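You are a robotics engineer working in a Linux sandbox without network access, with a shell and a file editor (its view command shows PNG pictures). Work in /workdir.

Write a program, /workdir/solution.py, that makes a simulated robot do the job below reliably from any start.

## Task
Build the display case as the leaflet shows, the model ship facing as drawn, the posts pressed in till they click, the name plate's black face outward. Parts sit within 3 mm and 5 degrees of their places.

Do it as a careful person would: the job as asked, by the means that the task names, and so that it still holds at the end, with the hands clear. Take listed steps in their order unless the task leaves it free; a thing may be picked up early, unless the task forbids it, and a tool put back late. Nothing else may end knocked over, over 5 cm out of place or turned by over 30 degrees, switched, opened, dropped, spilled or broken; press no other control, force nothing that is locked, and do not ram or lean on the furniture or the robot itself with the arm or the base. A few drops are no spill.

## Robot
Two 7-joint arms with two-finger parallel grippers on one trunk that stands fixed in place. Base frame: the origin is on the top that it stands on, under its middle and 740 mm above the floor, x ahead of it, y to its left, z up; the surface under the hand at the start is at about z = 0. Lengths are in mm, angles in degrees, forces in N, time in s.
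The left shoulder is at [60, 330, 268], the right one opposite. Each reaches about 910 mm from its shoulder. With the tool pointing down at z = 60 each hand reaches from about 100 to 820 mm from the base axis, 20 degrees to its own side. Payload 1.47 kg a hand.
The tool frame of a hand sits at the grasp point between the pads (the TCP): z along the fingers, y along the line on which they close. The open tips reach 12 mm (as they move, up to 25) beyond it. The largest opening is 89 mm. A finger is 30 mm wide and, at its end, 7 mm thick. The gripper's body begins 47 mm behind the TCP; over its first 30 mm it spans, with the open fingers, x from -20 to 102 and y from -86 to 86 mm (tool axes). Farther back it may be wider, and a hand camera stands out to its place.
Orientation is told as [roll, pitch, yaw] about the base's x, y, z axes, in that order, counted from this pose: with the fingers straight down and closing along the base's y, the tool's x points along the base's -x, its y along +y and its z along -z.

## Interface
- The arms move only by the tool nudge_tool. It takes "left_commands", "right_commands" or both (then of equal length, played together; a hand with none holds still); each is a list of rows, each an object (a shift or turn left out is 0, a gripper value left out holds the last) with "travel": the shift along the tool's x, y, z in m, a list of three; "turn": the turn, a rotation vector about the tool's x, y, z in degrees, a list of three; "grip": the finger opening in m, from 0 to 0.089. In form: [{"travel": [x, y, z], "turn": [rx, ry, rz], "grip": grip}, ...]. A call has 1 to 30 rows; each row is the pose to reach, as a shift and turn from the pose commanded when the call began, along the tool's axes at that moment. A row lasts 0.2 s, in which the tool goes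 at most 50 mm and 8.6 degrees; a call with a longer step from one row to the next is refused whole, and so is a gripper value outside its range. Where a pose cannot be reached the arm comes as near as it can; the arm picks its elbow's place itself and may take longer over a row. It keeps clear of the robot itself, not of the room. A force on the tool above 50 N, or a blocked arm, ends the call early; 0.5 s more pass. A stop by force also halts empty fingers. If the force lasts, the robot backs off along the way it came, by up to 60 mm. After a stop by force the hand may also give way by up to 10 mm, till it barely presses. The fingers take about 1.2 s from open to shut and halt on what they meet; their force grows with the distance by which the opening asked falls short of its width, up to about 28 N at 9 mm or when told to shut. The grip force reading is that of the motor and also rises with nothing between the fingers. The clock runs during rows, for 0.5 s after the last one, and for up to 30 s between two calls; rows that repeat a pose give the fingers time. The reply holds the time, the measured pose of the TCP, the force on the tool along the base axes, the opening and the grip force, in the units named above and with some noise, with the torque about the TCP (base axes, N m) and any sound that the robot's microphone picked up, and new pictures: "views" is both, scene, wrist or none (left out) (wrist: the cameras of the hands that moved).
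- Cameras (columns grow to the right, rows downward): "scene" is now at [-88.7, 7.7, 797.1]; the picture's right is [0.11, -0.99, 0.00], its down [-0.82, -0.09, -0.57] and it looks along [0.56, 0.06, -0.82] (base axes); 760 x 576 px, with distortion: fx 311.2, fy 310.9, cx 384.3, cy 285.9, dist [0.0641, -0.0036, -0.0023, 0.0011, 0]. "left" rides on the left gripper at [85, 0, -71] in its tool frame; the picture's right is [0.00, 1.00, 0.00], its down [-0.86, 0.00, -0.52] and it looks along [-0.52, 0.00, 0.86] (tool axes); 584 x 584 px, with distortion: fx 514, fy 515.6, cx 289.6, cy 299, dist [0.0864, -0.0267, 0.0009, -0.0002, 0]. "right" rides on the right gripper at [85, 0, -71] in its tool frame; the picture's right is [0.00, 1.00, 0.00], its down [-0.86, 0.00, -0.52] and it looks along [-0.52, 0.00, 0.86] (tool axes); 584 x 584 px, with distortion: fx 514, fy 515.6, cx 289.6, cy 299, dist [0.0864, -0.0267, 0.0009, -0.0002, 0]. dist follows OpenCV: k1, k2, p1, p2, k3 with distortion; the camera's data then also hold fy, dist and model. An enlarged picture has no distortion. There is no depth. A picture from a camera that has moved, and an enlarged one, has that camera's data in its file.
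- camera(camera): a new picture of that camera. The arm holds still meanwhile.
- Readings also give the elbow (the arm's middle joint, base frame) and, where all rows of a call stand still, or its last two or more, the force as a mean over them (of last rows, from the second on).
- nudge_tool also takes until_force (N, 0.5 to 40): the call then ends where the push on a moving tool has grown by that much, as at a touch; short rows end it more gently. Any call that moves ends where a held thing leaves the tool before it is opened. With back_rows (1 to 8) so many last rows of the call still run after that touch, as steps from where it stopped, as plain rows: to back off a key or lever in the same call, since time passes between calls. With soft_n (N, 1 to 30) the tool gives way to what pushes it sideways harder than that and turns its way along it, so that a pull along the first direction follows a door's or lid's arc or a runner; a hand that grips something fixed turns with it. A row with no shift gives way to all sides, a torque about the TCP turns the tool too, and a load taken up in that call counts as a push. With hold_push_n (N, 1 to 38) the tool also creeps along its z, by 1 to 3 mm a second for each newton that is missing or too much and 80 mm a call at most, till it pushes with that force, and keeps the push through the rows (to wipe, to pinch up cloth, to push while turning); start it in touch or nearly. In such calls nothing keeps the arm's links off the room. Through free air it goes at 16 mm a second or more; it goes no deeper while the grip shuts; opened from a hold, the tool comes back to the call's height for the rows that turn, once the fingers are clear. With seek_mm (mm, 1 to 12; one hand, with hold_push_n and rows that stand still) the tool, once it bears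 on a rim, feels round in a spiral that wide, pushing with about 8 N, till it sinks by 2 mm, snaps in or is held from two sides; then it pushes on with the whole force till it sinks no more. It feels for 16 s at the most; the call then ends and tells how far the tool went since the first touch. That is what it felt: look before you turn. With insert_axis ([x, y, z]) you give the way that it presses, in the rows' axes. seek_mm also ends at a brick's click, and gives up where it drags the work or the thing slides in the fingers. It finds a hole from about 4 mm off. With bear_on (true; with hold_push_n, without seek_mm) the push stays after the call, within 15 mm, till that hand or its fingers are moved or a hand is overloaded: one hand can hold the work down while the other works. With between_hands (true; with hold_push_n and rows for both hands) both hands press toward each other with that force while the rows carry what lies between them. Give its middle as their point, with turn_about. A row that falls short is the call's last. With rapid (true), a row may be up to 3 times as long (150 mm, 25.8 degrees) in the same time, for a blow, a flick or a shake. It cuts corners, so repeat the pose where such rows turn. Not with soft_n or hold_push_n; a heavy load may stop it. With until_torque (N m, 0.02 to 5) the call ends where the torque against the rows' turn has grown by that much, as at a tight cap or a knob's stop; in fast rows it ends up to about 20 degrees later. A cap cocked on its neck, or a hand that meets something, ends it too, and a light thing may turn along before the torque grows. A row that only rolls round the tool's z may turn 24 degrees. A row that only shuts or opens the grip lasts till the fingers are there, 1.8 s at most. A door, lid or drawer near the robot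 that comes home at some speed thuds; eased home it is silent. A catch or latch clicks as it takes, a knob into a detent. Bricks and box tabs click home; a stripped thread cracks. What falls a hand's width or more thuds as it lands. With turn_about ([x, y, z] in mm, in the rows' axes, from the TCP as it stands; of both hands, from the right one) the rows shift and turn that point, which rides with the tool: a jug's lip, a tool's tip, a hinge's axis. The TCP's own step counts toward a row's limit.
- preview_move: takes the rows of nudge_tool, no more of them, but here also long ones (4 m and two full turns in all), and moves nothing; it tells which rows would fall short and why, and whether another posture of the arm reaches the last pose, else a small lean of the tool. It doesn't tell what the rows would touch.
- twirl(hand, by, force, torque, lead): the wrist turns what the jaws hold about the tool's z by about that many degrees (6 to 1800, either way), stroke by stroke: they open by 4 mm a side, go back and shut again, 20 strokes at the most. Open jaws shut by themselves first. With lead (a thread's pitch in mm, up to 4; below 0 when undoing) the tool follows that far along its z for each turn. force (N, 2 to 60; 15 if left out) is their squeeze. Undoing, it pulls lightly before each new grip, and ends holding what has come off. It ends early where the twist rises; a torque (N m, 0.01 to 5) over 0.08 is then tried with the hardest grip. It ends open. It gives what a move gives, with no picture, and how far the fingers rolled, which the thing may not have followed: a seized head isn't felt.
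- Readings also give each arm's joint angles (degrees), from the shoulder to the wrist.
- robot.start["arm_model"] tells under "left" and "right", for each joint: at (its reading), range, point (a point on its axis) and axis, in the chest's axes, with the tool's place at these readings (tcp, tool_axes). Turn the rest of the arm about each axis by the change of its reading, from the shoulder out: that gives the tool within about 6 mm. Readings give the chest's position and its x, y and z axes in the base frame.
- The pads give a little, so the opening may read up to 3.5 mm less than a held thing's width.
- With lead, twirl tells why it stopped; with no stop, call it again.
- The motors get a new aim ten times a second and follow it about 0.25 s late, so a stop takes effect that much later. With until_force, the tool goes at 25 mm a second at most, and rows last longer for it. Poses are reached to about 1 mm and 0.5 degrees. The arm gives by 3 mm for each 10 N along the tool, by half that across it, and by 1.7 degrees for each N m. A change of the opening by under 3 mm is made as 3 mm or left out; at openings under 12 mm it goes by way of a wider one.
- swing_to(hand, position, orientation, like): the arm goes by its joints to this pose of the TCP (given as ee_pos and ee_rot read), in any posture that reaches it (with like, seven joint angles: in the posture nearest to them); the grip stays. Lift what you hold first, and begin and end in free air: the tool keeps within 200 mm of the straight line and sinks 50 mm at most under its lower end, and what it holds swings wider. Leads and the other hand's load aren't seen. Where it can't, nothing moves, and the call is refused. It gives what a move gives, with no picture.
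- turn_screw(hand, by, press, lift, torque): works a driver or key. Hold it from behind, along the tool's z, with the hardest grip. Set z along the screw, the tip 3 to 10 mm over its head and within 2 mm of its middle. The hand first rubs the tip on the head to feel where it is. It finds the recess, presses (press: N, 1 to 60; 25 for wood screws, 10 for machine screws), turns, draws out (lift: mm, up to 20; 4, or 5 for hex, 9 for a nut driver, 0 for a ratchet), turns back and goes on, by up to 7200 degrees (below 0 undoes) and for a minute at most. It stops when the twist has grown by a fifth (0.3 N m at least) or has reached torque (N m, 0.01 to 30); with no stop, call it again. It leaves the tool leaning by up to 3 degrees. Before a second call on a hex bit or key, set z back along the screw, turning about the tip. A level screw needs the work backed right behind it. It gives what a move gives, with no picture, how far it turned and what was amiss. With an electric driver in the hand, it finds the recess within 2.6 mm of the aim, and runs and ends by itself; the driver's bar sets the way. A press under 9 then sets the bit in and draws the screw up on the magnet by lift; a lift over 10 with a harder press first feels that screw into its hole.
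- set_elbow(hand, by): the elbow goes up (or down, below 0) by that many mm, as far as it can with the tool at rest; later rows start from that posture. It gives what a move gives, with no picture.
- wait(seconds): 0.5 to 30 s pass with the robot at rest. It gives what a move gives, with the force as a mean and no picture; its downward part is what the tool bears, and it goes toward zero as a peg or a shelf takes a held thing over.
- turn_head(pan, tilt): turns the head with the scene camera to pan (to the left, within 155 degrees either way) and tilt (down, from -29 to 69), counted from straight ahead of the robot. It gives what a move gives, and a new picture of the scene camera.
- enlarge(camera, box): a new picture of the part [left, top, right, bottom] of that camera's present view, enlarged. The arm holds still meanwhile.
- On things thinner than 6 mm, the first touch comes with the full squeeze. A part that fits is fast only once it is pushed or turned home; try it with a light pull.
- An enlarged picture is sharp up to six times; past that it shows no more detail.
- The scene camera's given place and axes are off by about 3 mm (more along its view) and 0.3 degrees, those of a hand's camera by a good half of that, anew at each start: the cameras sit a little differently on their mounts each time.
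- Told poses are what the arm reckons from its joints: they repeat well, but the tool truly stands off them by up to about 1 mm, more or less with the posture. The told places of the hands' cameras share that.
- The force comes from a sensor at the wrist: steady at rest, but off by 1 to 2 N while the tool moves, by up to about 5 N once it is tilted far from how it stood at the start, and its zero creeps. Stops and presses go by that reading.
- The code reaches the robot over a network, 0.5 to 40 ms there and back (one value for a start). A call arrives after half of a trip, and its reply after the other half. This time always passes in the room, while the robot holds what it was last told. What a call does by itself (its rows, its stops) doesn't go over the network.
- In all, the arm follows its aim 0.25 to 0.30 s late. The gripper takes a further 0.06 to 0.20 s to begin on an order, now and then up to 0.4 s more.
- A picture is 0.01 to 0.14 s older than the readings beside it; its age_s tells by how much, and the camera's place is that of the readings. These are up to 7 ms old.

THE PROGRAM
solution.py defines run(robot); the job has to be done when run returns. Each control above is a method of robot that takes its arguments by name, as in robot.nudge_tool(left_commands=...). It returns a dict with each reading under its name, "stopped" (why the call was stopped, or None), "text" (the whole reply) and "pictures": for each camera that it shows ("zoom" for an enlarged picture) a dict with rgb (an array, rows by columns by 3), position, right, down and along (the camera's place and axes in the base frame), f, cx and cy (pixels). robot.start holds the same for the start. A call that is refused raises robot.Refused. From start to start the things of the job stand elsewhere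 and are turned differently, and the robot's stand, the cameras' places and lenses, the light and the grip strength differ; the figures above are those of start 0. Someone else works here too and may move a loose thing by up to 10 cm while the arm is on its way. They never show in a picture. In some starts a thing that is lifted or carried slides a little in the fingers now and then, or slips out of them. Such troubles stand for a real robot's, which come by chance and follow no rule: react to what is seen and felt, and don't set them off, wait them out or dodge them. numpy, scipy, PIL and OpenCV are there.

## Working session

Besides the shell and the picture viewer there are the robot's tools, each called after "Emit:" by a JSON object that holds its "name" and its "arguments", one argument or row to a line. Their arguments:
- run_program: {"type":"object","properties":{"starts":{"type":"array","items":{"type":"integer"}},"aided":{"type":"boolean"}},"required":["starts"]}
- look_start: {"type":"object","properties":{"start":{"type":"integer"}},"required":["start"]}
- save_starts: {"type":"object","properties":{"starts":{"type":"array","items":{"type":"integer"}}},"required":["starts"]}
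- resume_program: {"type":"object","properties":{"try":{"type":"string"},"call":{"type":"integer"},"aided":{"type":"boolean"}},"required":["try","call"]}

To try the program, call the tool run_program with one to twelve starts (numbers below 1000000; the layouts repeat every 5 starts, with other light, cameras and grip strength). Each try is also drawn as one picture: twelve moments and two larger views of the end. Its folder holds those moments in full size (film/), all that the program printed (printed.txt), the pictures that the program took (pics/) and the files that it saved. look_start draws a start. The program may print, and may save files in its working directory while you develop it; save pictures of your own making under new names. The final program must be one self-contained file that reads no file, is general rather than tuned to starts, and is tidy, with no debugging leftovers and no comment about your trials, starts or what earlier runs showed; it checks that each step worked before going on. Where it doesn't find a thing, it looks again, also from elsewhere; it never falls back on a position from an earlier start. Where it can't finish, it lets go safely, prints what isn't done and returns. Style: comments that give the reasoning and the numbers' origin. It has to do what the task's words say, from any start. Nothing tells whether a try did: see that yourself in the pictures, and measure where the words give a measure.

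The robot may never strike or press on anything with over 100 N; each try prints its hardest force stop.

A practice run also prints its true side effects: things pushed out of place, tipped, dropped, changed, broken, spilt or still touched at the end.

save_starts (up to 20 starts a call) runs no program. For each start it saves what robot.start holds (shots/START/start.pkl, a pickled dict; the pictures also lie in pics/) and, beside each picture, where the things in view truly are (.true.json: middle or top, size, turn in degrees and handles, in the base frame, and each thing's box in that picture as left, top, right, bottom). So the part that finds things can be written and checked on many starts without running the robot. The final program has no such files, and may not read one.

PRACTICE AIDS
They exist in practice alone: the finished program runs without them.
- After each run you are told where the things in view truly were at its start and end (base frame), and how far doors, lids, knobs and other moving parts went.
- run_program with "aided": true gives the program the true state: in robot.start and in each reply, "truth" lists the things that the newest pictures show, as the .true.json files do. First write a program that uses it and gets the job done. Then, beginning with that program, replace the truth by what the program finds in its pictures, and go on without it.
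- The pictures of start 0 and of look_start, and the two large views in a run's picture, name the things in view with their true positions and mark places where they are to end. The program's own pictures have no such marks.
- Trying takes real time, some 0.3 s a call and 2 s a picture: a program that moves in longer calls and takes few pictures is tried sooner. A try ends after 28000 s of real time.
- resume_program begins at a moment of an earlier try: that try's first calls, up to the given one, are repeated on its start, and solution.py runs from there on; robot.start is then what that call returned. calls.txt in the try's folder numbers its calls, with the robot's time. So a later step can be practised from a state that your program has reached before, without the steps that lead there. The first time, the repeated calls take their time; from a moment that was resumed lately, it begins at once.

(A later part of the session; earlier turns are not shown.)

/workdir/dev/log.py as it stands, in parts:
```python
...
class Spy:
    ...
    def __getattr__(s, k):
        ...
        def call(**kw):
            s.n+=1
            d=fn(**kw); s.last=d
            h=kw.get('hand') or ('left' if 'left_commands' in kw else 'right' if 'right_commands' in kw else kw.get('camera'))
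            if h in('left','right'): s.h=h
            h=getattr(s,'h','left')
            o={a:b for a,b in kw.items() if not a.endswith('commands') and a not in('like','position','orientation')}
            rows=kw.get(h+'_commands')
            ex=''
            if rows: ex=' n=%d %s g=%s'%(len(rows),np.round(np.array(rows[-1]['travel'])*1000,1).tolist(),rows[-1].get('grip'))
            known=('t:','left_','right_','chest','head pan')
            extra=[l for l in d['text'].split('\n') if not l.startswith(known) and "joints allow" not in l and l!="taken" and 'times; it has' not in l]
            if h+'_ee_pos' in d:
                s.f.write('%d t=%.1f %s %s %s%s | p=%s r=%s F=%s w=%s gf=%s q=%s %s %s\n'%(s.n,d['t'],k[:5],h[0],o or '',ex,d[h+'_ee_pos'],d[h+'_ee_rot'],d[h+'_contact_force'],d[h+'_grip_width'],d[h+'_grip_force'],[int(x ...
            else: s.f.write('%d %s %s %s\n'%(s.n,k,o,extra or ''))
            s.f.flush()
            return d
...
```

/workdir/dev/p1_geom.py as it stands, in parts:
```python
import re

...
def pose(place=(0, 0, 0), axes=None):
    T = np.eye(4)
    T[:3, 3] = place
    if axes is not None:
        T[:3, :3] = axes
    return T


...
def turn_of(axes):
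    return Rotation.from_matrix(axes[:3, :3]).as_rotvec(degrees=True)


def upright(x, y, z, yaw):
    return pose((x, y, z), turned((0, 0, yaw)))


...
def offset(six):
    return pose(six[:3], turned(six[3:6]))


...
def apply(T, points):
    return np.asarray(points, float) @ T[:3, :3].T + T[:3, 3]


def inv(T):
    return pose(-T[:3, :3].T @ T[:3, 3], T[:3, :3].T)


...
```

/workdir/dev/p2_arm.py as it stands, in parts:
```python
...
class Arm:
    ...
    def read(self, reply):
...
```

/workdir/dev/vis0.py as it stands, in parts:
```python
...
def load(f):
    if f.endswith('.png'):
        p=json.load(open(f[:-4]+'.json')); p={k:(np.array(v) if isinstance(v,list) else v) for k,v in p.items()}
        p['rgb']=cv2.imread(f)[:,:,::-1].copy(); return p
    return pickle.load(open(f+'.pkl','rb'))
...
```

```bash
cd /workdir; cat > dev/p3_see.py <<'EOF'
# ---------------------------------------------------------------- fitting edges to pictures

class View:
    """A picture with its camera. fix corrects the told place of a hand's camera."""

    def __init__(self, picture, fix=np.eye(4), blockers=()):
        axes = np.array([picture["right"], picture["down"], picture["along"]], float).T
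        self.told = pose(picture["position"], Rotation.from_matrix(axes).as_matrix())
        self.T = self.told @ fix
        self.f = np.array([picture["f"], picture.get("fy") or picture["f"]])
        self.centre = np.array([picture["cx"], picture["cy"]])
        self.dist = picture.get("dist")
        self.blockers = list(blockers)      # boxes in the base frame that hide what lies behind
        self.rgb = cv2.GaussianBlur(np.asarray(picture["rgb"], np.float32), (0, 0), 0.6)
        # On a log scale an edge is equally strong in any light; the 20 tames grain in the dark.
        self.log = np.log(self.rgb + 20)

    @property
    def eye(self):
        return self.T[:3, 3]

    def pixels(self, points, T=None):
        p = apply(inv(self.T if T is None else T), points)
        depth = np.maximum(p[..., 2], 1.0)
        x, y = np.clip(p[..., 0] / depth, -2, 2), np.clip(p[..., 1] / depth, -2, 2)
        if self.dist is not None:
            k1, k2, p1, p2 = self.dist[:4]
            r = x * x + y * y
            s = 1 + k1 * r + k2 * r * r
            x, y = (x * s + 2 * p1 * x * y + p2 * (r + 2 * x * x),
                    y * s + p1 * (r + 2 * y * y) + 2 * p2 * x * y)
        return np.stack([x, y], -1) * self.f + self.centre

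    def shows(self, points, margin=4, blockers=()):
        """Which points lie in the picture, with nothing known in front of them."""
        uv = self.pixels(points)
        seen = ((uv >= margin) & (uv <= np.array(self.rgb.shape[1::-1]) - 1 - margin)).all(-1)
        for T, low, high in [*self.blockers, *blockers]:
            eye = apply(inv(T), self.eye)
            ray = apply(inv(T), points) - eye
            ray[np.abs(ray) < 1e-9] = 1e-9
            a, b = (np.array(low) - eye) / ray, (np.array(high) - eye) / ray
            enter, leave = np.minimum(a, b).max(-1), np.maximum(a, b).min(-1)
            seen &= ~((enter < leave) & (enter < 1) & (leave > 0))
        return seen

    def sample(self, uv, image=None):
        image = self.log if image is None else image
        grid = np.asarray(uv, np.float32).reshape(len(uv), -1, 2)
        values = cv2.remap(image, grid[..., 0], grid[..., 1], cv2.INTER_LINEAR,
                           borderMode=cv2.BORDER_REPLICATE)
        return values.reshape(np.shape(uv)[:-1] + image.shape[2:])

    def colour(self, points):
        """Median colour at those of the points that show; None if hardly any do."""
        points = np.asarray(points, float)
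        seen = self.shows(points)
        if seen.mean() < 0.3:
            return None
        return np.median(self.sample(self.pixels(points[seen]), self.rgb), axis=0)


def ring(points):
    return [(np.array(a, float), np.array(b, float)) for a, b in zip(points, [*points[1:], points[0]])]


def frame_edges(x, y, half_x, half_y, z):
    return ring([(x + sx * half_x, y + sy * half_y, z) for sx, sy in ((-1, -1), (1, -1), (1, 1), (-1, 1))])


def box_edges(low, high, eye, outline_only=False):
    """The edges of a box that face the eye (given in the box's frame)."""
    bounds, edges = np.array([low, high], float), []
    facing = np.array([eye < bounds[0], eye > bounds[1]])
    for k, i, j in ((0, 1, 2), (1, 2, 0), (2, 0, 1)):
        for si in (0, 1):
            for sj in (0, 1):
                faces = int(facing[si, i]) + int(facing[sj, j])
                if faces == 1 or (faces == 2 and not outline_only):
                    ends = bounds.copy()
                    ends[:, i], ends[:, j] = bounds[si, i], bounds[sj, j]
                    edges.append((ends[0], ends[1]))
    return edges


def edge_points(view, T, shape, spacing=5.0):
    """Points along the shape's visible edges, some pixels apart, with the edges' directions."""
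    edges, solids = shape(apply(inv(T), view.eye))
    points, along = [np.zeros((0, 3))], [np.zeros((0, 3))]
    for a, b in edges:
        length = np.linalg.norm(np.diff(view.pixels(apply(T, [a, b])), axis=0))
        n = int(min(length / spacing, 120))
        if n:
            points.append(a + (b - a) * (np.arange(n)[:, None] + 1) / (n + 1))
            along.append(np.tile((b - a) / np.linalg.norm(b - a), (n, 1)))
    points, along = np.vstack(points), np.vstack(along)
    # A solid is shrunk by 0.4 mm, or it would hide its own edges.
    own = [(T, np.array(low) + 0.4, np.array(high) - 0.4) for low, high in solids]
    seen = view.shows(apply(T, points), blockers=own)
    return points[seen], along[seen]


def edge_match(view, T, points, along, reach):
    """For each model point the best picture edge across it: pixel, normal and strength."""
    uv = view.pixels(apply(T, points))
    tangent = view.pixels(apply(T, points + 0.5 * along)) - uv
    tangent /= np.linalg.norm(tangent, axis=1, keepdims=True) + 1e-9
    normal = tangent[:, ::-1] * (1, -1)
    steps = np.arange(-np.ceil(reach) - 1.5, np.ceil(reach) + 1.6, 0.5)
    grid = (uv[:, None, None] + steps[None, :, None, None] * normal[:, None, None]
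            + np.arange(-2, 3)[None, None, :, None] * tangent[:, None, None])
    profile = view.sample(grid).mean(2)
    slope = np.sqrt(((profile[:, 3:] - profile[:, :-3]) ** 2).mean(-1)) / 1.5
    steps = (steps[3:] + steps[:-3]) / 2
    peak = (slope[:, 1:-1] >= slope[:, :-2]) & (slope[:, 1:-1] > slope[:, 2:])
    worth = peak * np.sqrt(slope[:, 1:-1]) * np.exp(-0.5 * (steps[1:-1] / reach) ** 2)
    k, i = worth.argmax(1) + 1, np.arange(len(uv))
    left, top, right = slope[i, k - 1], slope[i, k], slope[i, k + 1]
    across = steps[k] + 0.25 * (right - left) / np.maximum(2 * top - left - right, 1e-6) * peak.any(1)
    return uv + across[:, None] * normal, normal, top * peak.any(1)


FAINT = 0.012       # least slope of an edge (log brightness per pixel); grain stays under it
FLAT = (30, 30, 1.0, 0, 0, 20)      # freedom of a thing that stands on a level surface


def fit(views, T, shape, freedom=FLAT, reaches=(8, 5, 3, 2, 1.5), lens=(0,) * 6):
    """Shift and turn T (in its own frame) till the shape's edges lie on those in the pictures.

    freedom and lens are the expected sizes of the six corrections to the thing and to the
    camera's mount. Gives the pose, the share of edge points borne out, and the mount's fix."""
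    sigma = np.array([*freedom, *lens], float)
    free, x, share = np.flatnonzero(sigma), np.zeros(12), 0.0
    for reach in reaches:
        matches = []
        for view in views:
            moved = copy.copy(view)
            moved.T = view.T @ offset(x[6:])
            points, along = edge_points(moved, T @ offset(x[:6]), shape)
            if len(points):
                matches.append((view, points, *edge_match(moved, T @ offset(x[:6]), points, along, reach)))
        if sum(len(m[1]) for m in matches) < 12:
            return T, 0.0, np.eye(4)

        def misses(x):
            return np.concatenate([
                ((view.pixels(apply(T @ offset(x[:6]), points), view.T @ offset(x[6:])) - uv) * normal).sum(1)
                for view, points, uv, normal, _ in matches])

        strength = np.concatenate([m[4] for m in matches])
        miss = misses(x)
        J = np.array([(misses(x + 0.01 * np.eye(12)[k]) - miss) / 0.01 for k in free]).T
        step = np.zeros(len(free))
        for scale in np.array([1.0, 0.6, 0.35, 0.25, 0.25]) * reach:
            # Neighbouring points err alike, so each counts as if good to 1.5 px only.
            weight = np.minimum(strength / (4 * FAINT), 1) / (1 + ((miss + J @ step) / scale) ** 2) / 1.5 ** 2
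            step = -np.linalg.solve(J.T @ (J * weight[:, None]) + np.diag(sigma[free] ** -2.0),
                                    J.T @ (weight * miss) + x[free] / sigma[free] ** 2)
        x[free] += step
        share = np.mean((np.abs(miss + J @ step) < 0.9) & (strength > FAINT))
    return T @ offset(x[:6]), share, offset(x[6:])


EOF
sed -i 's/^import re$/import copy\nimport re/' dev/p1_geom.py
cat > dev/t.py <<'EOF'
import sys,glob,pickle,json,time
for f in ('p1_geom','p2_arm','p3_see','p4_parts'):
    try: exec(open(f'/workdir/dev/{f}.py').read())
    except FileNotFoundError: pass
np.set_printoptions(precision=2,suppress=True,linewidth=160)
def ld(f):
    if f.endswith('.png'): f=f[:-4]
    try: p=pickle.load(open(f+'.pk','rb'))
    except FileNotFoundError:
        try: return pickle.load(open(f+'.pkl','rb'))
        except FileNotFoundError: p={k:(np.array(v) if isinstance(v,list) else v) for k,v in json.load(open(f+'.json')).items()}
    p['rgb']=cv2.imread(f+'.png')[:,:,::-1].copy(); return p
def six(T): return np.r_[T[:3,3],turn_of(T)]
def draw(view,T,shape,k=2,im=None,crop=None,col=(0,255,255)):
    if im is None: im=cv2.resize(np.clip(view.rgb[:,:,::-1],0,255).astype(np.uint8),None,fx=k,fy=k,interpolation=cv2.INTER_CUBIC)
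    pts,al=edge_points(view,T,shape)
    if len(pts)==0: return im
    uv,n,s=edge_match(view,T,pts,al,1.5); p=view.pixels(apply(T,pts)); ok=(np.abs(((uv-p)*n).sum(1))<0.9)&(s>FAINT)
    for q,o in zip((p+0.5)*k-0.5,ok): cv2.circle(im,tuple(int(x) for x in np.round(q*16)),14,col if o else (0,0,255),-1,cv2.LINE_AA,4)
    if crop is not None:
        lo=np.maximum(p.min(0)-crop,0)*k; hi=(p.max(0)+crop)*k; im=im[int(lo[1]):int(hi[1]),int(lo[0]):int(hi[0])]
    return im
def resid(views,T,shape,reach=2.5):
    """mean miss in mm for each model edge"""
    for view in views:
        eye=apply(inv(T),view.eye); edges,sol=shape(eye)
        for a,b in edges:
            pts,al=edge_points(view,T,lambda e:([(a,b)],sol))
            if len(pts)<2: continue
            uv,n,s=edge_match(view,T,pts,al,reach); p=view.pixels(apply(T,pts)); m=((uv-p)*n).sum(1)
            g=np.array([((view.pixels(apply(T,pts+e*.1))-p)*n).sum(1).mean()/.1 for e in np.eye(3)])
            k=np.argmax(np.abs(g[:2])); print(a,b,'n',len(pts),'d%s %.2f'%('xy'[k],np.median(m)/g[k]),'dz %.1f'%(np.median(m)/g[2]),'s %.3f sd %.2f'%(np.median(s),m.std()))
def tile(ims,out,cols,size):
    o=[]
    for i in ims:
        k=min(size[0]/i.shape[1],size[1]/i.shape[0]); j=cv2.resize(i,None,fx=k,fy=k,interpolation=cv2.INTER_AREA if k<1 else cv2.INTER_CUBIC)
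        c=np.zeros((size[1],size[0],3),np.uint8); j=j[:size[1],:size[0]]; c[:j.shape[0],:j.shape[1]]=j; o.append(c)
    while len(o)%cols: o.append(o[0]*0)
    cv2.imwrite(out,np.vstack([np.hstack(o[i:i+cols]) for i in range(0,len(o),cols)]))
EOF
cat > /tmp/m.py <<'EOF'
exec(open('/workdir/dev/t.py').read())
HOLES=[(sx*62,7+sy*42) for sy in (1,-1) for sx in (1,-1)]
def plinth(eye):
    e=box_edges((-80,-67,0),(80,67,22),eye)
    for x,y in HOLES: e+=frame_edges(x,y,5.4,5.4,21.4)
    e+=frame_edges(0,7,16.6,16.6,21.4)+frame_edges(0,-56,30.5,2,21.4)
    return e,[]
d='/workdir/runs/007_start0/'
P0=upright(438,8,0,95); ims=[]
for h in ('left','right'):
    vs=[View(ld(d+f'cal_{h}{a}')) for a in (-90,0,90)]
    for v in vs:
        t=time.time();T,s,_=fit([v],P0,plinth,(30,30,3,0,0,20)); print(h,six(T),s,time.time()-t)
    T,s,F=fit(vs,P0,plinth,(30,30,3,.1,.1,20),lens=(1.5,1.5,1.5,.2,.2,.2)); print('joint',six(T),s,six(F))
    vs=[View(ld(d+f'cal_{h}{a}'),F) for a in (-90,0,90)]
    for v in vs:
        T1,s,_=fit([v],P0,plinth,(30,30,3,0,0,20)); print(h,six(T1),s)
    ims.append(draw(vs[1],T,plinth,3,crop=10))
resid(vs[1:2],T,plinth)
tile(ims[1:],'/tmp/a.png',1,(1400,1050))
EOF
python3 /tmp/m.py
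```

```text
left [438.18   4.98   1.73   0.     0.    94.65] 0.9155672823218998 0.09121036529541016
left [440.77   8.     1.83   0.     0.    94.71] 0.785063752276867 0.1045236587524414
left [437.64  10.87   1.76   0.     0.    94.71] 0.8865435356200527 0.08686113357543945
joint [437.93   7.78   1.6   -0.03   0.03  94.69] 0.8370313695485846 [-0.08  2.02  1.56 -0.08  0.02  0.01]
left [437.93   7.84   1.58   0.     0.    94.65] 0.9129287598944591
left [437.94   7.72   1.67   0.     0.    94.71] 0.7836363636363637
left [437.9    8.03   1.58   0.     0.    94.71] 0.8891820580474934
right [439.39  11.09  -2.98   0.     0.    94.54] 0.9046692607003891 0.09916973114013672
right [435.1   10.9   -3.08   0.     0.    94.68] 0.7673545966228893 0.10316205024719238
right [435.09   6.77  -3.2    0.     0.    94.65] 0.9407008086253369 0.08786177635192871
joint [437.24   8.86  -2.66  -0.07  -0.01  94.7 ] 0.8335684062059239 [ 2.05 -1.16 -1.34  0.07  0.06 -0.04]
right [437.26   8.98  -2.57   0.     0.    94.59] 0.8871595330739299
right [437.23   8.76  -2.68   0.     0.    94.74] 0.7654784240150094
right [437.22   8.72  -2.86   0.     0.    94.71] 0.8886138613861386
[-80. -67.   0.] [ 80. -67.   0.] n 77 dy 0.09 dz 1.1 s 0.026 sd 1.17
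[-80. -67.  22.] [ 80. -67.  22.] n 84 dy 0.00 dz 0.0 s 0.181 sd 0.17
[-80.  67.  22.] [80. 67. 22.] n 61 dy -0.19 dz -0.3 s 0.346 sd 0.08
[-80. -67.  22.] [-80.  67.  22.] n 59 dx -0.18 dz 0.5 s 0.072 sd 0.22
[ 80. -67.  22.] [80. 67. 22.] n 59 dx -0.06 dz -0.2 s 0.250 sd 0.07
[-80. -67.   0.] [-80. -67.  22.] n 3 dy 0.27 dz 47268.4 s 0.194 sd 1.04
[ 80. -67.   0.] [ 80. -67.  22.] n 4 dy 0.12 dz 18943.8 s 0.124 sd 0.24
[56.6 43.6 21.4] [67.4 43.6 21.4] n 4 dy 0.69 dz 1.2 s 0.542 sd 0.21
[67.4 43.6 21.4] [67.4 54.4 21.4] n 3 dx 0.46 dz 1.4 s 0.203 sd 0.13
[67.4 54.4 21.4] [56.6 54.4 21.4] n 4 dy -0.03 dz -0.0 s 0.203 sd 0.13
[56.6 54.4 21.4] [56.6 43.6 21.4] n 3 dx 0.61 dz 2.2 s 0.565 sd 0.19
[-67.4  43.6  21.4] [-56.6  43.6  21.4] n 4 dy 0.55 dz 0.9 s 0.505 sd 0.11
[-56.6  43.6  21.4] [-56.6  54.4  21.4] n 3 dx -0.48 dz 2.0 s 0.473 sd 0.15
[-56.6  54.4  21.4] [-67.4  54.4  21.4] n 4 dy -0.04 dz -0.1 s 0.176 sd 0.09
[-67.4  54.4  21.4] [-67.4  43.6  21.4] n 3 dx 0.93 dz -3.3 s 0.300 sd 0.10
[ 56.6 -40.4  21.4] [ 67.4 -40.4  21.4] n 5 dy 0.33 dz 1.6 s 0.457 sd 0.13
[ 67.4 -40.4  21.4] [ 67.4 -29.6  21.4] n 5 dx 0.40 dz 1.2 s 0.214 sd 0.50
[ 67.4 -29.6  21.4] [ 56.6 -29.6  21.4] n 5 dy -0.26 dz -1.0 s 0.270 sd 0.95
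[ 56.6 -29.6  21.4] [ 56.6 -40.4  21.4] n 5 dx 0.54 dz 2.0 s 0.615 sd 0.09
[-67.4 -40.4  21.4] [-56.6 -40.4  21.4] n 5 dy 0.29 dz 1.4 s 0.446 sd 0.09
[-56.6 -40.4  21.4] [-56.6 -29.6  21.4] n 5 dx -0.35 dz 1.5 s 0.416 sd 0.08
[-56.6 -29.6  21.4] [-67.4 -29.6  21.4] n 5 dy -0.98 dz -3.8 s 0.232 sd 0.77
[-67.4 -29.6  21.4] [-67.4 -40.4  21.4] n 5 dx 1.09 dz -3.8 s 0.290 sd 0.90
[-16.6  -9.6  21.4] [16.6 -9.6 21.4] n 14 dy 0.04 dz 0.1 s 0.122 sd 0.19
[16.6 -9.6 21.4] [16.6 23.6 21.4] n 13 dx 0.29 dz 3.1 s 0.174 sd 0.86
[16.6 23.6 21.4] [-16.6  23.6  21.4] n 13 dy -0.25 dz -0.5 s 0.187 sd 0.46
[-16.6  23.6  21.4] [-16.6  -9.6  21.4] n 13 dx 0.71 dz -12.5 s 0.190 sd 0.17
[-30.5 -58.   21.4] [ 30.5 -58.   21.4] n 31 dy 0.09 dz 0.7 s 0.229 sd 0.12
[ 30.5 -58.   21.4] [ 30.5 -54.   21.4] n 2 dx 0.26 dz 1.7 s 0.233 sd 0.07
[ 30.5 -54.   21.4] [-30.5 -54.   21.4] n 30 dy -0.51 dz -3.5 s 0.173 sd 0.17
[-30.5 -54.   21.4] [-30.5 -58.   21.4] n 2 dx 0.20 dz -1.7 s 0.276 sd 0.04
```

View /tmp/a.png

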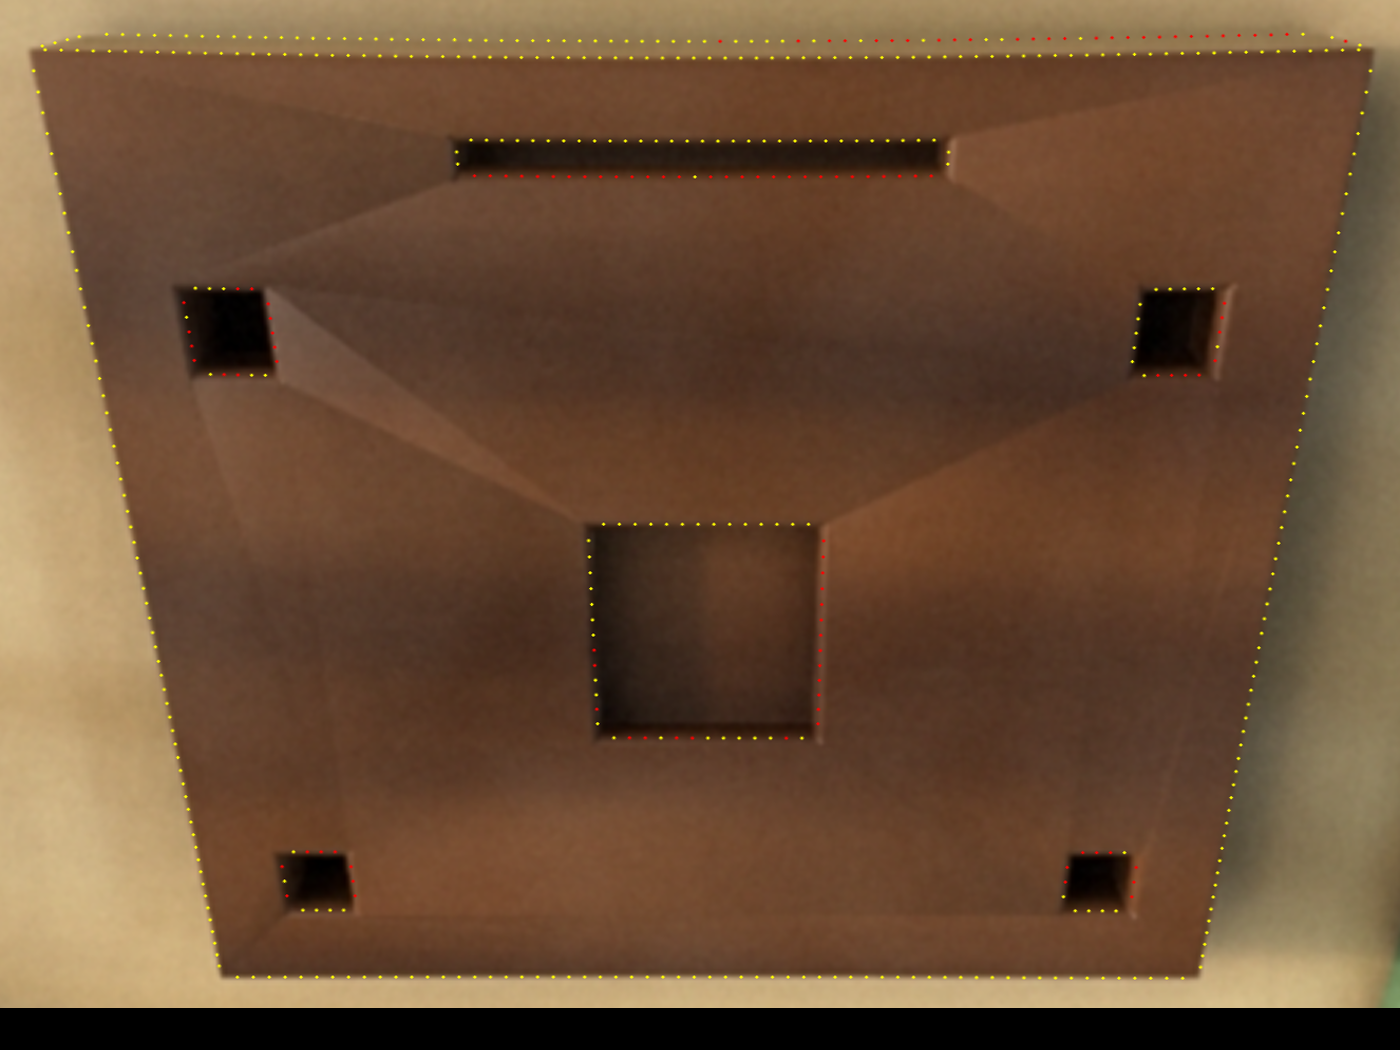

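```bash
cd /workdir; python3 - <<'EOF'
s=open('dev/p3_see.py').read()
s=s.replace('''        # On a log scale an edge is equally strong in any light; the 20 tames grain in the dark.
        self.log = np.log(self.rgb + 20)
''','')
s=s.replace('''    def sample(self, uv, image=None):
        image = self.log if image is None else image
''','''    def sample(self, uv):
''').replace('cv2.remap(image,','cv2.remap(self.rgb,').replace('+ image.shape[2:])','+ (3,))').replace('self.pixels(points[seen]), self.rgb)','self.pixels(points[seen]))')
s=s.replace('''    slope = np.sqrt(((profile[:, 3:] - profile[:, :-3]) ** 2).mean(-1)) / 1.5
''','''    # Relative to the brightness an edge is equally strong in any light; 20 tames grain in the dark.
    profile /= profile.mean(1, keepdims=True) + 20
    slope = np.sqrt(((profile[:, 3:] - profile[:, :-3]) ** 2).mean(-1)) / 1.5
''').replace('(log brightness per pixel)','(share of the brightness per pixel)')
open('dev/p3_see.py','w').write(s)
EOF
cat > /tmp/m.py <<'EOF'
exec(open('/workdir/dev/t.py').read())
def plinth(eye): return box_edges((-80,-67,0),(80,67,22),eye),[]
d='/workdir/runs/007_start0/'
P0=upright(438,8,0,95); F={}
for h in ('left','right'):
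    vs=[View(ld(d+f'cal_{h}{a}')) for a in (-90,0,90)]
    T,s,F[h]=fit(vs,P0,plinth,(30,30,.1,.05,.05,20),lens=(2,2,2,.2,.2,.2)); print('joint',six(T),s,six(F[h]))
    for a in (-90,0,90):
        T1,s,_=fit([View(ld(d+f'cal_{h}{a}'),F[h])],P0,plinth,(30,30,3,0,0,20)); print(h,six(T1),s)
pickle.dump(F,open('/workdir/dev/F0.pk','wb'))
import vis0
def pv(v): return dict(position=v.T[:3,3],right=v.T[:3,0],down=v.T[:3,1],along=v.T[:3,2],f=v.f[0],fy=v.f[1],cx=v.centre[0],cy=v.centre[1],dist=v.dist,rgb=np.clip(v.rgb,0,255).astype(np.uint8))
def ray(v,uv):
    x=(np.array(uv,float)-v.centre)/v.f
    if v.dist is not None: x=cv2.undistortPoints(np.array([[uv]],float),np.array([[v.f[0],0,v.centre[0]],[0,v.f[1],v.centre[1]],[0,0,1]]),np.array(v.dist))[0,0]
    return v.T[:3,:3]@np.r_[x,1]
d5='/workdir/runs/005_start0/'
Q=upright(444,-214,0,92.8); ex,ey=Q[:3,0],Q[:3,1]
for n in (d5+'ptray',d5+'ptray2',d+'plate',d+'ptray3'):
    v=View(ld(n),F['right']); print(n,apply(inv(Q),v.eye)); p=pv(v)
    print(' y@21',vis0.edges(p,apply(Q,(20,0,21)),ey,(-105,105),6,ex,26,sig=.3))
    print(' x@21',vis0.edges(p,apply(Q,(0,-1,21)),ex,(-60,60),1,ey,8,sig=.3))
    print(' x@9',vis0.edges(p,apply(Q,(0,-66,9)),ex,(-110,110),6,ey,7,sig=.3))
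    print(' y@9',vis0.edges(p,apply(Q,(-80,0,9)),ey,(-135,135),6,ex,7,sig=.3))
EOF
PYTHONPATH=dev python3 /tmp/m.py
```

```text
Traceback (most recent call last):
  File "/tmp/m.py", line 1, in <module>
    exec(open('/workdir/dev/t.py').read())
    ~~~~^^^^^^^^^^^^^^^^^^^^^^^^^^^^^^^^^^
  File "<string>", line 3, in <module>
  File "<string>", line 4, in <module>
ModuleNotFoundError: No module named 'cv2'
```

```bash
cd /workdir; echo $PYTHONPATH; sed -i '1a sys.path.insert(0,"/workdir/dev")' dev/t.py; python3 /tmp/m.py
```

```text
joint [437.9    7.73   0.    -0.    -0.    94.69] 0.9666666666666667 [-0.12  1.4   3.12 -0.03  0.03  0.02]
left [437.91   7.73  -0.01   0.     0.    94.66] 1.0
left [437.91   7.73   0.07   0.     0.    94.71] 0.9361111111111111
left [437.91   7.7   -0.05   0.     0.    94.69] 0.9948717948717949
joint [437.24   8.79  -0.01   0.    -0.01  94.67] 0.9237569060773481 [ 2.01  0.1  -3.53  0.06  0.06  0.  ]
right [437.24   8.91   0.03   0.     0.    94.6 ] 0.8392857142857143
right [437.29   8.75   0.02   0.     0.    94.71] 0.9080459770114943
right [437.2    8.71  -0.18   0.     0.    94.67] 1.0
/workdir/runs/005_start0/ptray [  2.06   1.31 354.23]
 y@21 -91.35(+44) -90.25(-98) -88.65(+72) -87.60(-86) -82.65(+33) -80.95(+29) -78.00(-83) -75.75(+57) -73.35(+24) -45.25(-50) -41.50(+60) -36.35(-110) -34.55(+28) -7.05(+48) -2.35(-122) 1.60(+91) 6.65(-95) 9.05(+24) 34.20(-37) 35.75(+90) 40.50(-45) 44.50(+25) 53.30(-28) 75.45(-35) 78.70(+40) 83.85(-66)
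 x@21 -50.05(+23) -48.55(-17) -44.20(+59) -38.40(-73) -36.00(-13) 39.30(+75) 43.50(+14) 44.65(-43)
 x@9 -99.50(+58) -98.20(+30) -96.40(-59) 96.00(-33) 97.70(+113) 99.30(+35) 100.35(-77)
 y@9 -124.35(-27) -121.65(-128) -120.00(+81) 116.90(+24) 121.45(-47) 123.00(+87) 126.05(+44)
/workdir/runs/005_start0/ptray2 [  1.04 137.34 270.47]
 y@21 -104.55(+28) -97.15(-55) -95.00(+55) -93.70(-41) -78.35(+31) -73.65(-46) -65.80(+36) -49.40(+35) -44.50(-56) -40.60(+90) -35.70(-62) -22.95(+26) -6.45(+29) -1.50(-79) 2.45(+79) 7.35(-84) 15.15(+20) 17.75(+24) 36.60(+25) 41.50(-66) 45.40(+97) 50.40(-106) 61.75(-30) 66.95(-17) 95.85(-17) 99.95(+20)
 x@21 -44.50(-15) -43.50(+28) -39.95(+12) -38.30(-85) 39.80(+63) 44.10(+6) 45.10(-27) 58.50(+6)
 x@9 -98.95(+57) -97.35(+27) -95.10(-52) 57.35(+14) 96.15(-34) 98.10(+102) 100.85(-32)
 y@9 -120.35(-89) -116.90(+82) 58.05(-71) 123.35(+51) 126.05(-86) 128.80(+97) 130.35(-279)
/workdir/runs/007_start0/plate [  -1.88 -173.15  220.67]
 y@21 -100.80(-15) -98.85(-59) -95.50(+75) -90.90(-51) -89.05(-59) -87.45(+67) -85.30(-69) -83.10(+133) -81.95(-119) -79.65(+75) -60.65(-19) -59.05(-29) -50.10(+91) -45.25(-102) -41.40(+40) -19.15(-33) -7.30(+69) -2.25(-63) 1.55(+27) 20.65(-24) 35.80(+59) 40.75(-44) 44.45(+20) 60.40(-19) 78.60(+15) 83.75(-29)
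 x@21 -48.20(-9) -43.60(+43) -39.45(+11) -38.00(-67) 39.85(+67) 44.05(+13) 45.05(-40) 52.80(+20)
 x@9 -99.00(+62) -97.40(+34) -96.35(-50) -94.90(-34) 93.60(-23) 98.00(+120) 100.55(-76)
 y@9 -126.00(-78) -124.20(+87) -121.70(-49) -119.70(+19) 117.85(-39) 122.65(+46) 125.70(+47)
/workdir/runs/007_start0/ptray3 [ 87.83  -0.6  242.87]
 y@21 -92.35(-58) -89.25(-38) -81.90(+43) -80.10(+24) -77.45(-97) -74.25(+31) -72.65(+36) -50.20(+25) -45.35(-57) -41.45(+80) -36.50(-117) -30.90(+30) -7.25(+54) -2.40(-93) 1.50(+64) 6.55(-133) 9.00(+33) 33.20(-27) 35.65(+83) 40.45(-64) 44.15(+29) 49.45(-33) 73.40(-44) 78.55(+42) 83.55(-84) 86.50(+17)
 x@21 -43.55(+44) -37.80(-41) 10.80(+137) 13.85(-92) 40.10(+79) 44.55(+48) 45.55(-29) 47.85(-84)
 x@9 -99.00(+11) -96.10(-36) -93.80(-16) -91.00(+7) 6.95(+27) 9.90(-23) 81.25(-301)
 y@9 -124.50(-32) -121.85(-115) -119.75(+82) -72.05(-16) -2.90(-16) 36.80(-13) 79.70(-14)
```

```bash
cd /workdir; cat >> dev/t.py <<'EOF'
def pv(v): return dict(position=v.T[:3,3],right=v.T[:3,0],down=v.T[:3,1],along=v.T[:3,2],f=v.f[0],fy=v.f[1],cx=v.centre[0],cy=v.centre[1],dist=v.dist,rgb=np.clip(v.rgb,0,255).astype(np.uint8))
def ray(v,uv):
    x=(np.array(uv,float)-v.centre)/v.f
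    if v.dist is not None: x=cv2.undistortPoints(np.array([[uv]],float),np.array([[v.f[0],0,v.centre[0]],[0,v.f[1],v.centre[1]],[0,0,1]]),np.array(v.dist))[0,0]
    return v.T[:3,:3]@np.r_[x,1]
def tri(pairs):
    A=np.zeros((3,3)); b=np.zeros(3)
    for v,uv in pairs:
        d=ray(v,uv); d/=np.linalg.norm(d); M=np.eye(3)-np.outer(d,d); A+=M; b+=M@v.eye
    return np.linalg.solve(A,b)
def onz(v,uv,z):
    d=ray(v,uv); return v.eye+d*(z-v.eye[2])/d[2]
EOF
cat > /tmp/m.py <<'EOF'
exec(open('/workdir/dev/t.py').read())
import vis0
F=pickle.load(open('/workdir/dev/F0.pk','rb')); d5='/workdir/runs/005_start0/'
a=View(ld(d5+'shipz'),F['left']); b=View(ld(d5+'ship2z'),F['left']); k=584/520
S=upright(546,260,5,86.7)
def T(n,p,q): print(n,apply(inv(S),tri([(a,np.array([p[0],p[1]-520])*k),(b,np.array([q[0]-520,q[1]-520])*k)])))
T('hull rear top +y',(72,727),(595,820)); T('hull front top +y',(342,729),(862,818)); T('hull front top -y',(342,818),(861,870))
T('nose tip +y',(459,733),(986,746)); T('blue end +y',(389,735),(912,777)); T('fin top rear',(49,763),(581,897)); T('fin top front',(90,763),(621,897))
T('base front +y top',(326,699),(855,626)); T('wing corner',(173,649),(690,679)); T('wing rear',(88,649),(595,679)); T('eng rear',(51,672),(559,714)); T('eng front',(180,672),(696,714))
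T('stud',(184,750),(707,840)); T('fin base front',(154,764),(680,844))
def Y(n,q,y):
    d=inv(S)[:3,:3]@ray(b,np.array([q[0]-520,q[1]-520])*k); e=apply(inv(S),b.eye); print(n,e+d*(y-e[1])/d[1])
y0=apply(inv(S),tri([(a,np.array([342,729-520])*k),(b,np.array([862-520,818-520])*k)]))[1]
Y('hull bottom front',(859,739),y0); Y('hull bottom rear',(604,739),y0); Y('nose bottom tip',(985,741),y0); Y('base bottom front',(854,610),y0+8);Y('base bottom rear',(694,609),y0+8); Y('wing bottom',(595,668),y0+16)
Q=upright(454,264,0,86.7); ex,ey=Q[:3,0],Q[:3,1]
for n in ('qtray','post','post2','ship2','ship'):
    v=View(ld(d5+n),F['left']); print(n,apply(inv(Q),v.eye)); p=pv(v)
    if n in('qtray','post','ship'):
      print(' lid x@14',vis0.edges(p,apply(Q,(0,-10,14)),ex,(-85,85),6,ey,6,sig=.3))
      print(' lid y@14',vis0.edges(p,apply(Q,(40,0,14)),ey,(-50,80),6,ex,6,sig=.3))
      print(' knob@35',vis0.edges(p,apply(Q,(0,16,35)),ex,(-15,15),.5,ey,4,sig=.3),'|',vis0.edges(p,apply(Q,(0,16,35)),ey,(-15,15),.5,ex,4,sig=.3))
    if n in('qtray','post'):
      print(' rack y@20',vis0.edges(p,apply(Q,(0,0,20)),ey,(90,145),4,ex,7,sig=.3))
      print(' rack x@20',vis0.edges(p,apply(Q,(0,102.5,20)),ex,(-95,95),1,ey,7,sig=.3))
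      print(' x@8',vis0.edges(p,apply(Q,(0,85,8)),ex,(-120,120),6,ey,7,sig=.3))
EOF
python3 /tmp/m.py
```

```text
hull rear top +y [-33.44   8.    47.73]
hull front top +y [14.4   7.92 47.13]
hull front top -y [14.79 -7.97 47.19]
nose tip +y [38.47  7.97 29.96]
blue end +y [24.07  7.26 37.  ]
fin top rear [-35.35   1.45  59.74]
fin top front [-28.41   1.48  59.75]
base front +y top [14.25 16.11  5.65]
wing corner [-16.78  24.14  28.48]
wing rear [-33.55  24.06  28.43]
eng rear [-40.1   19.17  32.38]
eng front [-15.46  19.3   32.45]
stud [-13.52   3.98  49.11]
fin base front [-18.75   1.48  48.17]
hull bottom front [14.6   7.92 28.17]
hull bottom rear [-33.66   7.92  28.25]
nose bottom tip [38.41  7.92 28.64]
base bottom front [14.39 15.92  0.73]
base bottom rear [-17.56  15.92   0.5 ]
wing bottom [-33.65  23.92  25.47]
qtray [ -1.2   -1.56 366.08]
 lid x@14 -73.70(-27) -71.40(+19) -69.20(+23) 66.15(-21) 68.00(+16) 70.65(+52)
 lid y@14 -39.60(-10) -36.05(-39) -33.50(-7) -31.95(+38) 64.75(-31) 69.35(+37)
 knob@35 -11.65(+77) -10.35(-28) 7.35(+43) 9.20(-155) | -10.45(-19) -8.80(+68) 10.45(-40) 12.10(+11)
 rack y@20 96.70(-24) 100.75(+41) 105.35(-13) 124.80(-20) 132.10(-30) 133.80(+68) 136.40(+18)
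 rack x@20 -90.35(-9) -88.35(-6) -86.70(+53) -78.80(-6) 78.15(+6) 83.80(+7) 85.15(-37)
 x@8 -114.50(-16) -112.40(-17) -110.75(+51) -107.55(-37) 104.70(-58) 106.35(+88) 109.15(-24)
post [-24.66 111.57 288.59]
 lid x@14 -72.95(-32) -70.65(+33) -68.90(+27) 68.80(+48) 71.10(+39) 72.55(-31)
 lid y@14 -36.40(+217) -35.50(-42) -29.35(+43) 65.80(-40) 68.70(-71) 70.20(+76)
 knob@35 -11.00(+157) -9.95(-93) 8.20(+26) 9.85(-193) | -10.75(-42) -9.55(+85) 9.65(-122) 14.45(+38)
 rack y@20 99.95(+31) 104.30(-12) 107.70(-16) 123.80(-40) 136.25(+72) 138.40(-25) 141.45(+15)
 rack x@20 -92.80(+56) -21.50(-52) -19.80(+64) 39.95(+98) 44.95(-121) 53.50(+100) 58.20(-72)
 x@8 -110.35(+71) -108.90(+30) -107.75(-73) 102.55(-21) 105.15(-72) 107.40(+124) 109.95(-27)
post2 [103.14  40.65 311.84]
ship2 [  0.88  73.3  174.96]
ship [  0.83 -92.5  251.99]
 lid x@14 -74.05(+24) -72.70(-41) -70.30(+23) -67.70(+17) 69.30(+14) 71.70(+39)
 lid y@14 -45.50(-9) -41.10(-11) -38.80(-68) -37.30(+51) -34.00(+55) 41.80(-244)
 knob@35 -11.00(+55) -9.80(-27) 8.90(+140) 10.15(-170) | -10.10(+80) -8.70(-31) 10.45(-24) 13.95(-234)
```

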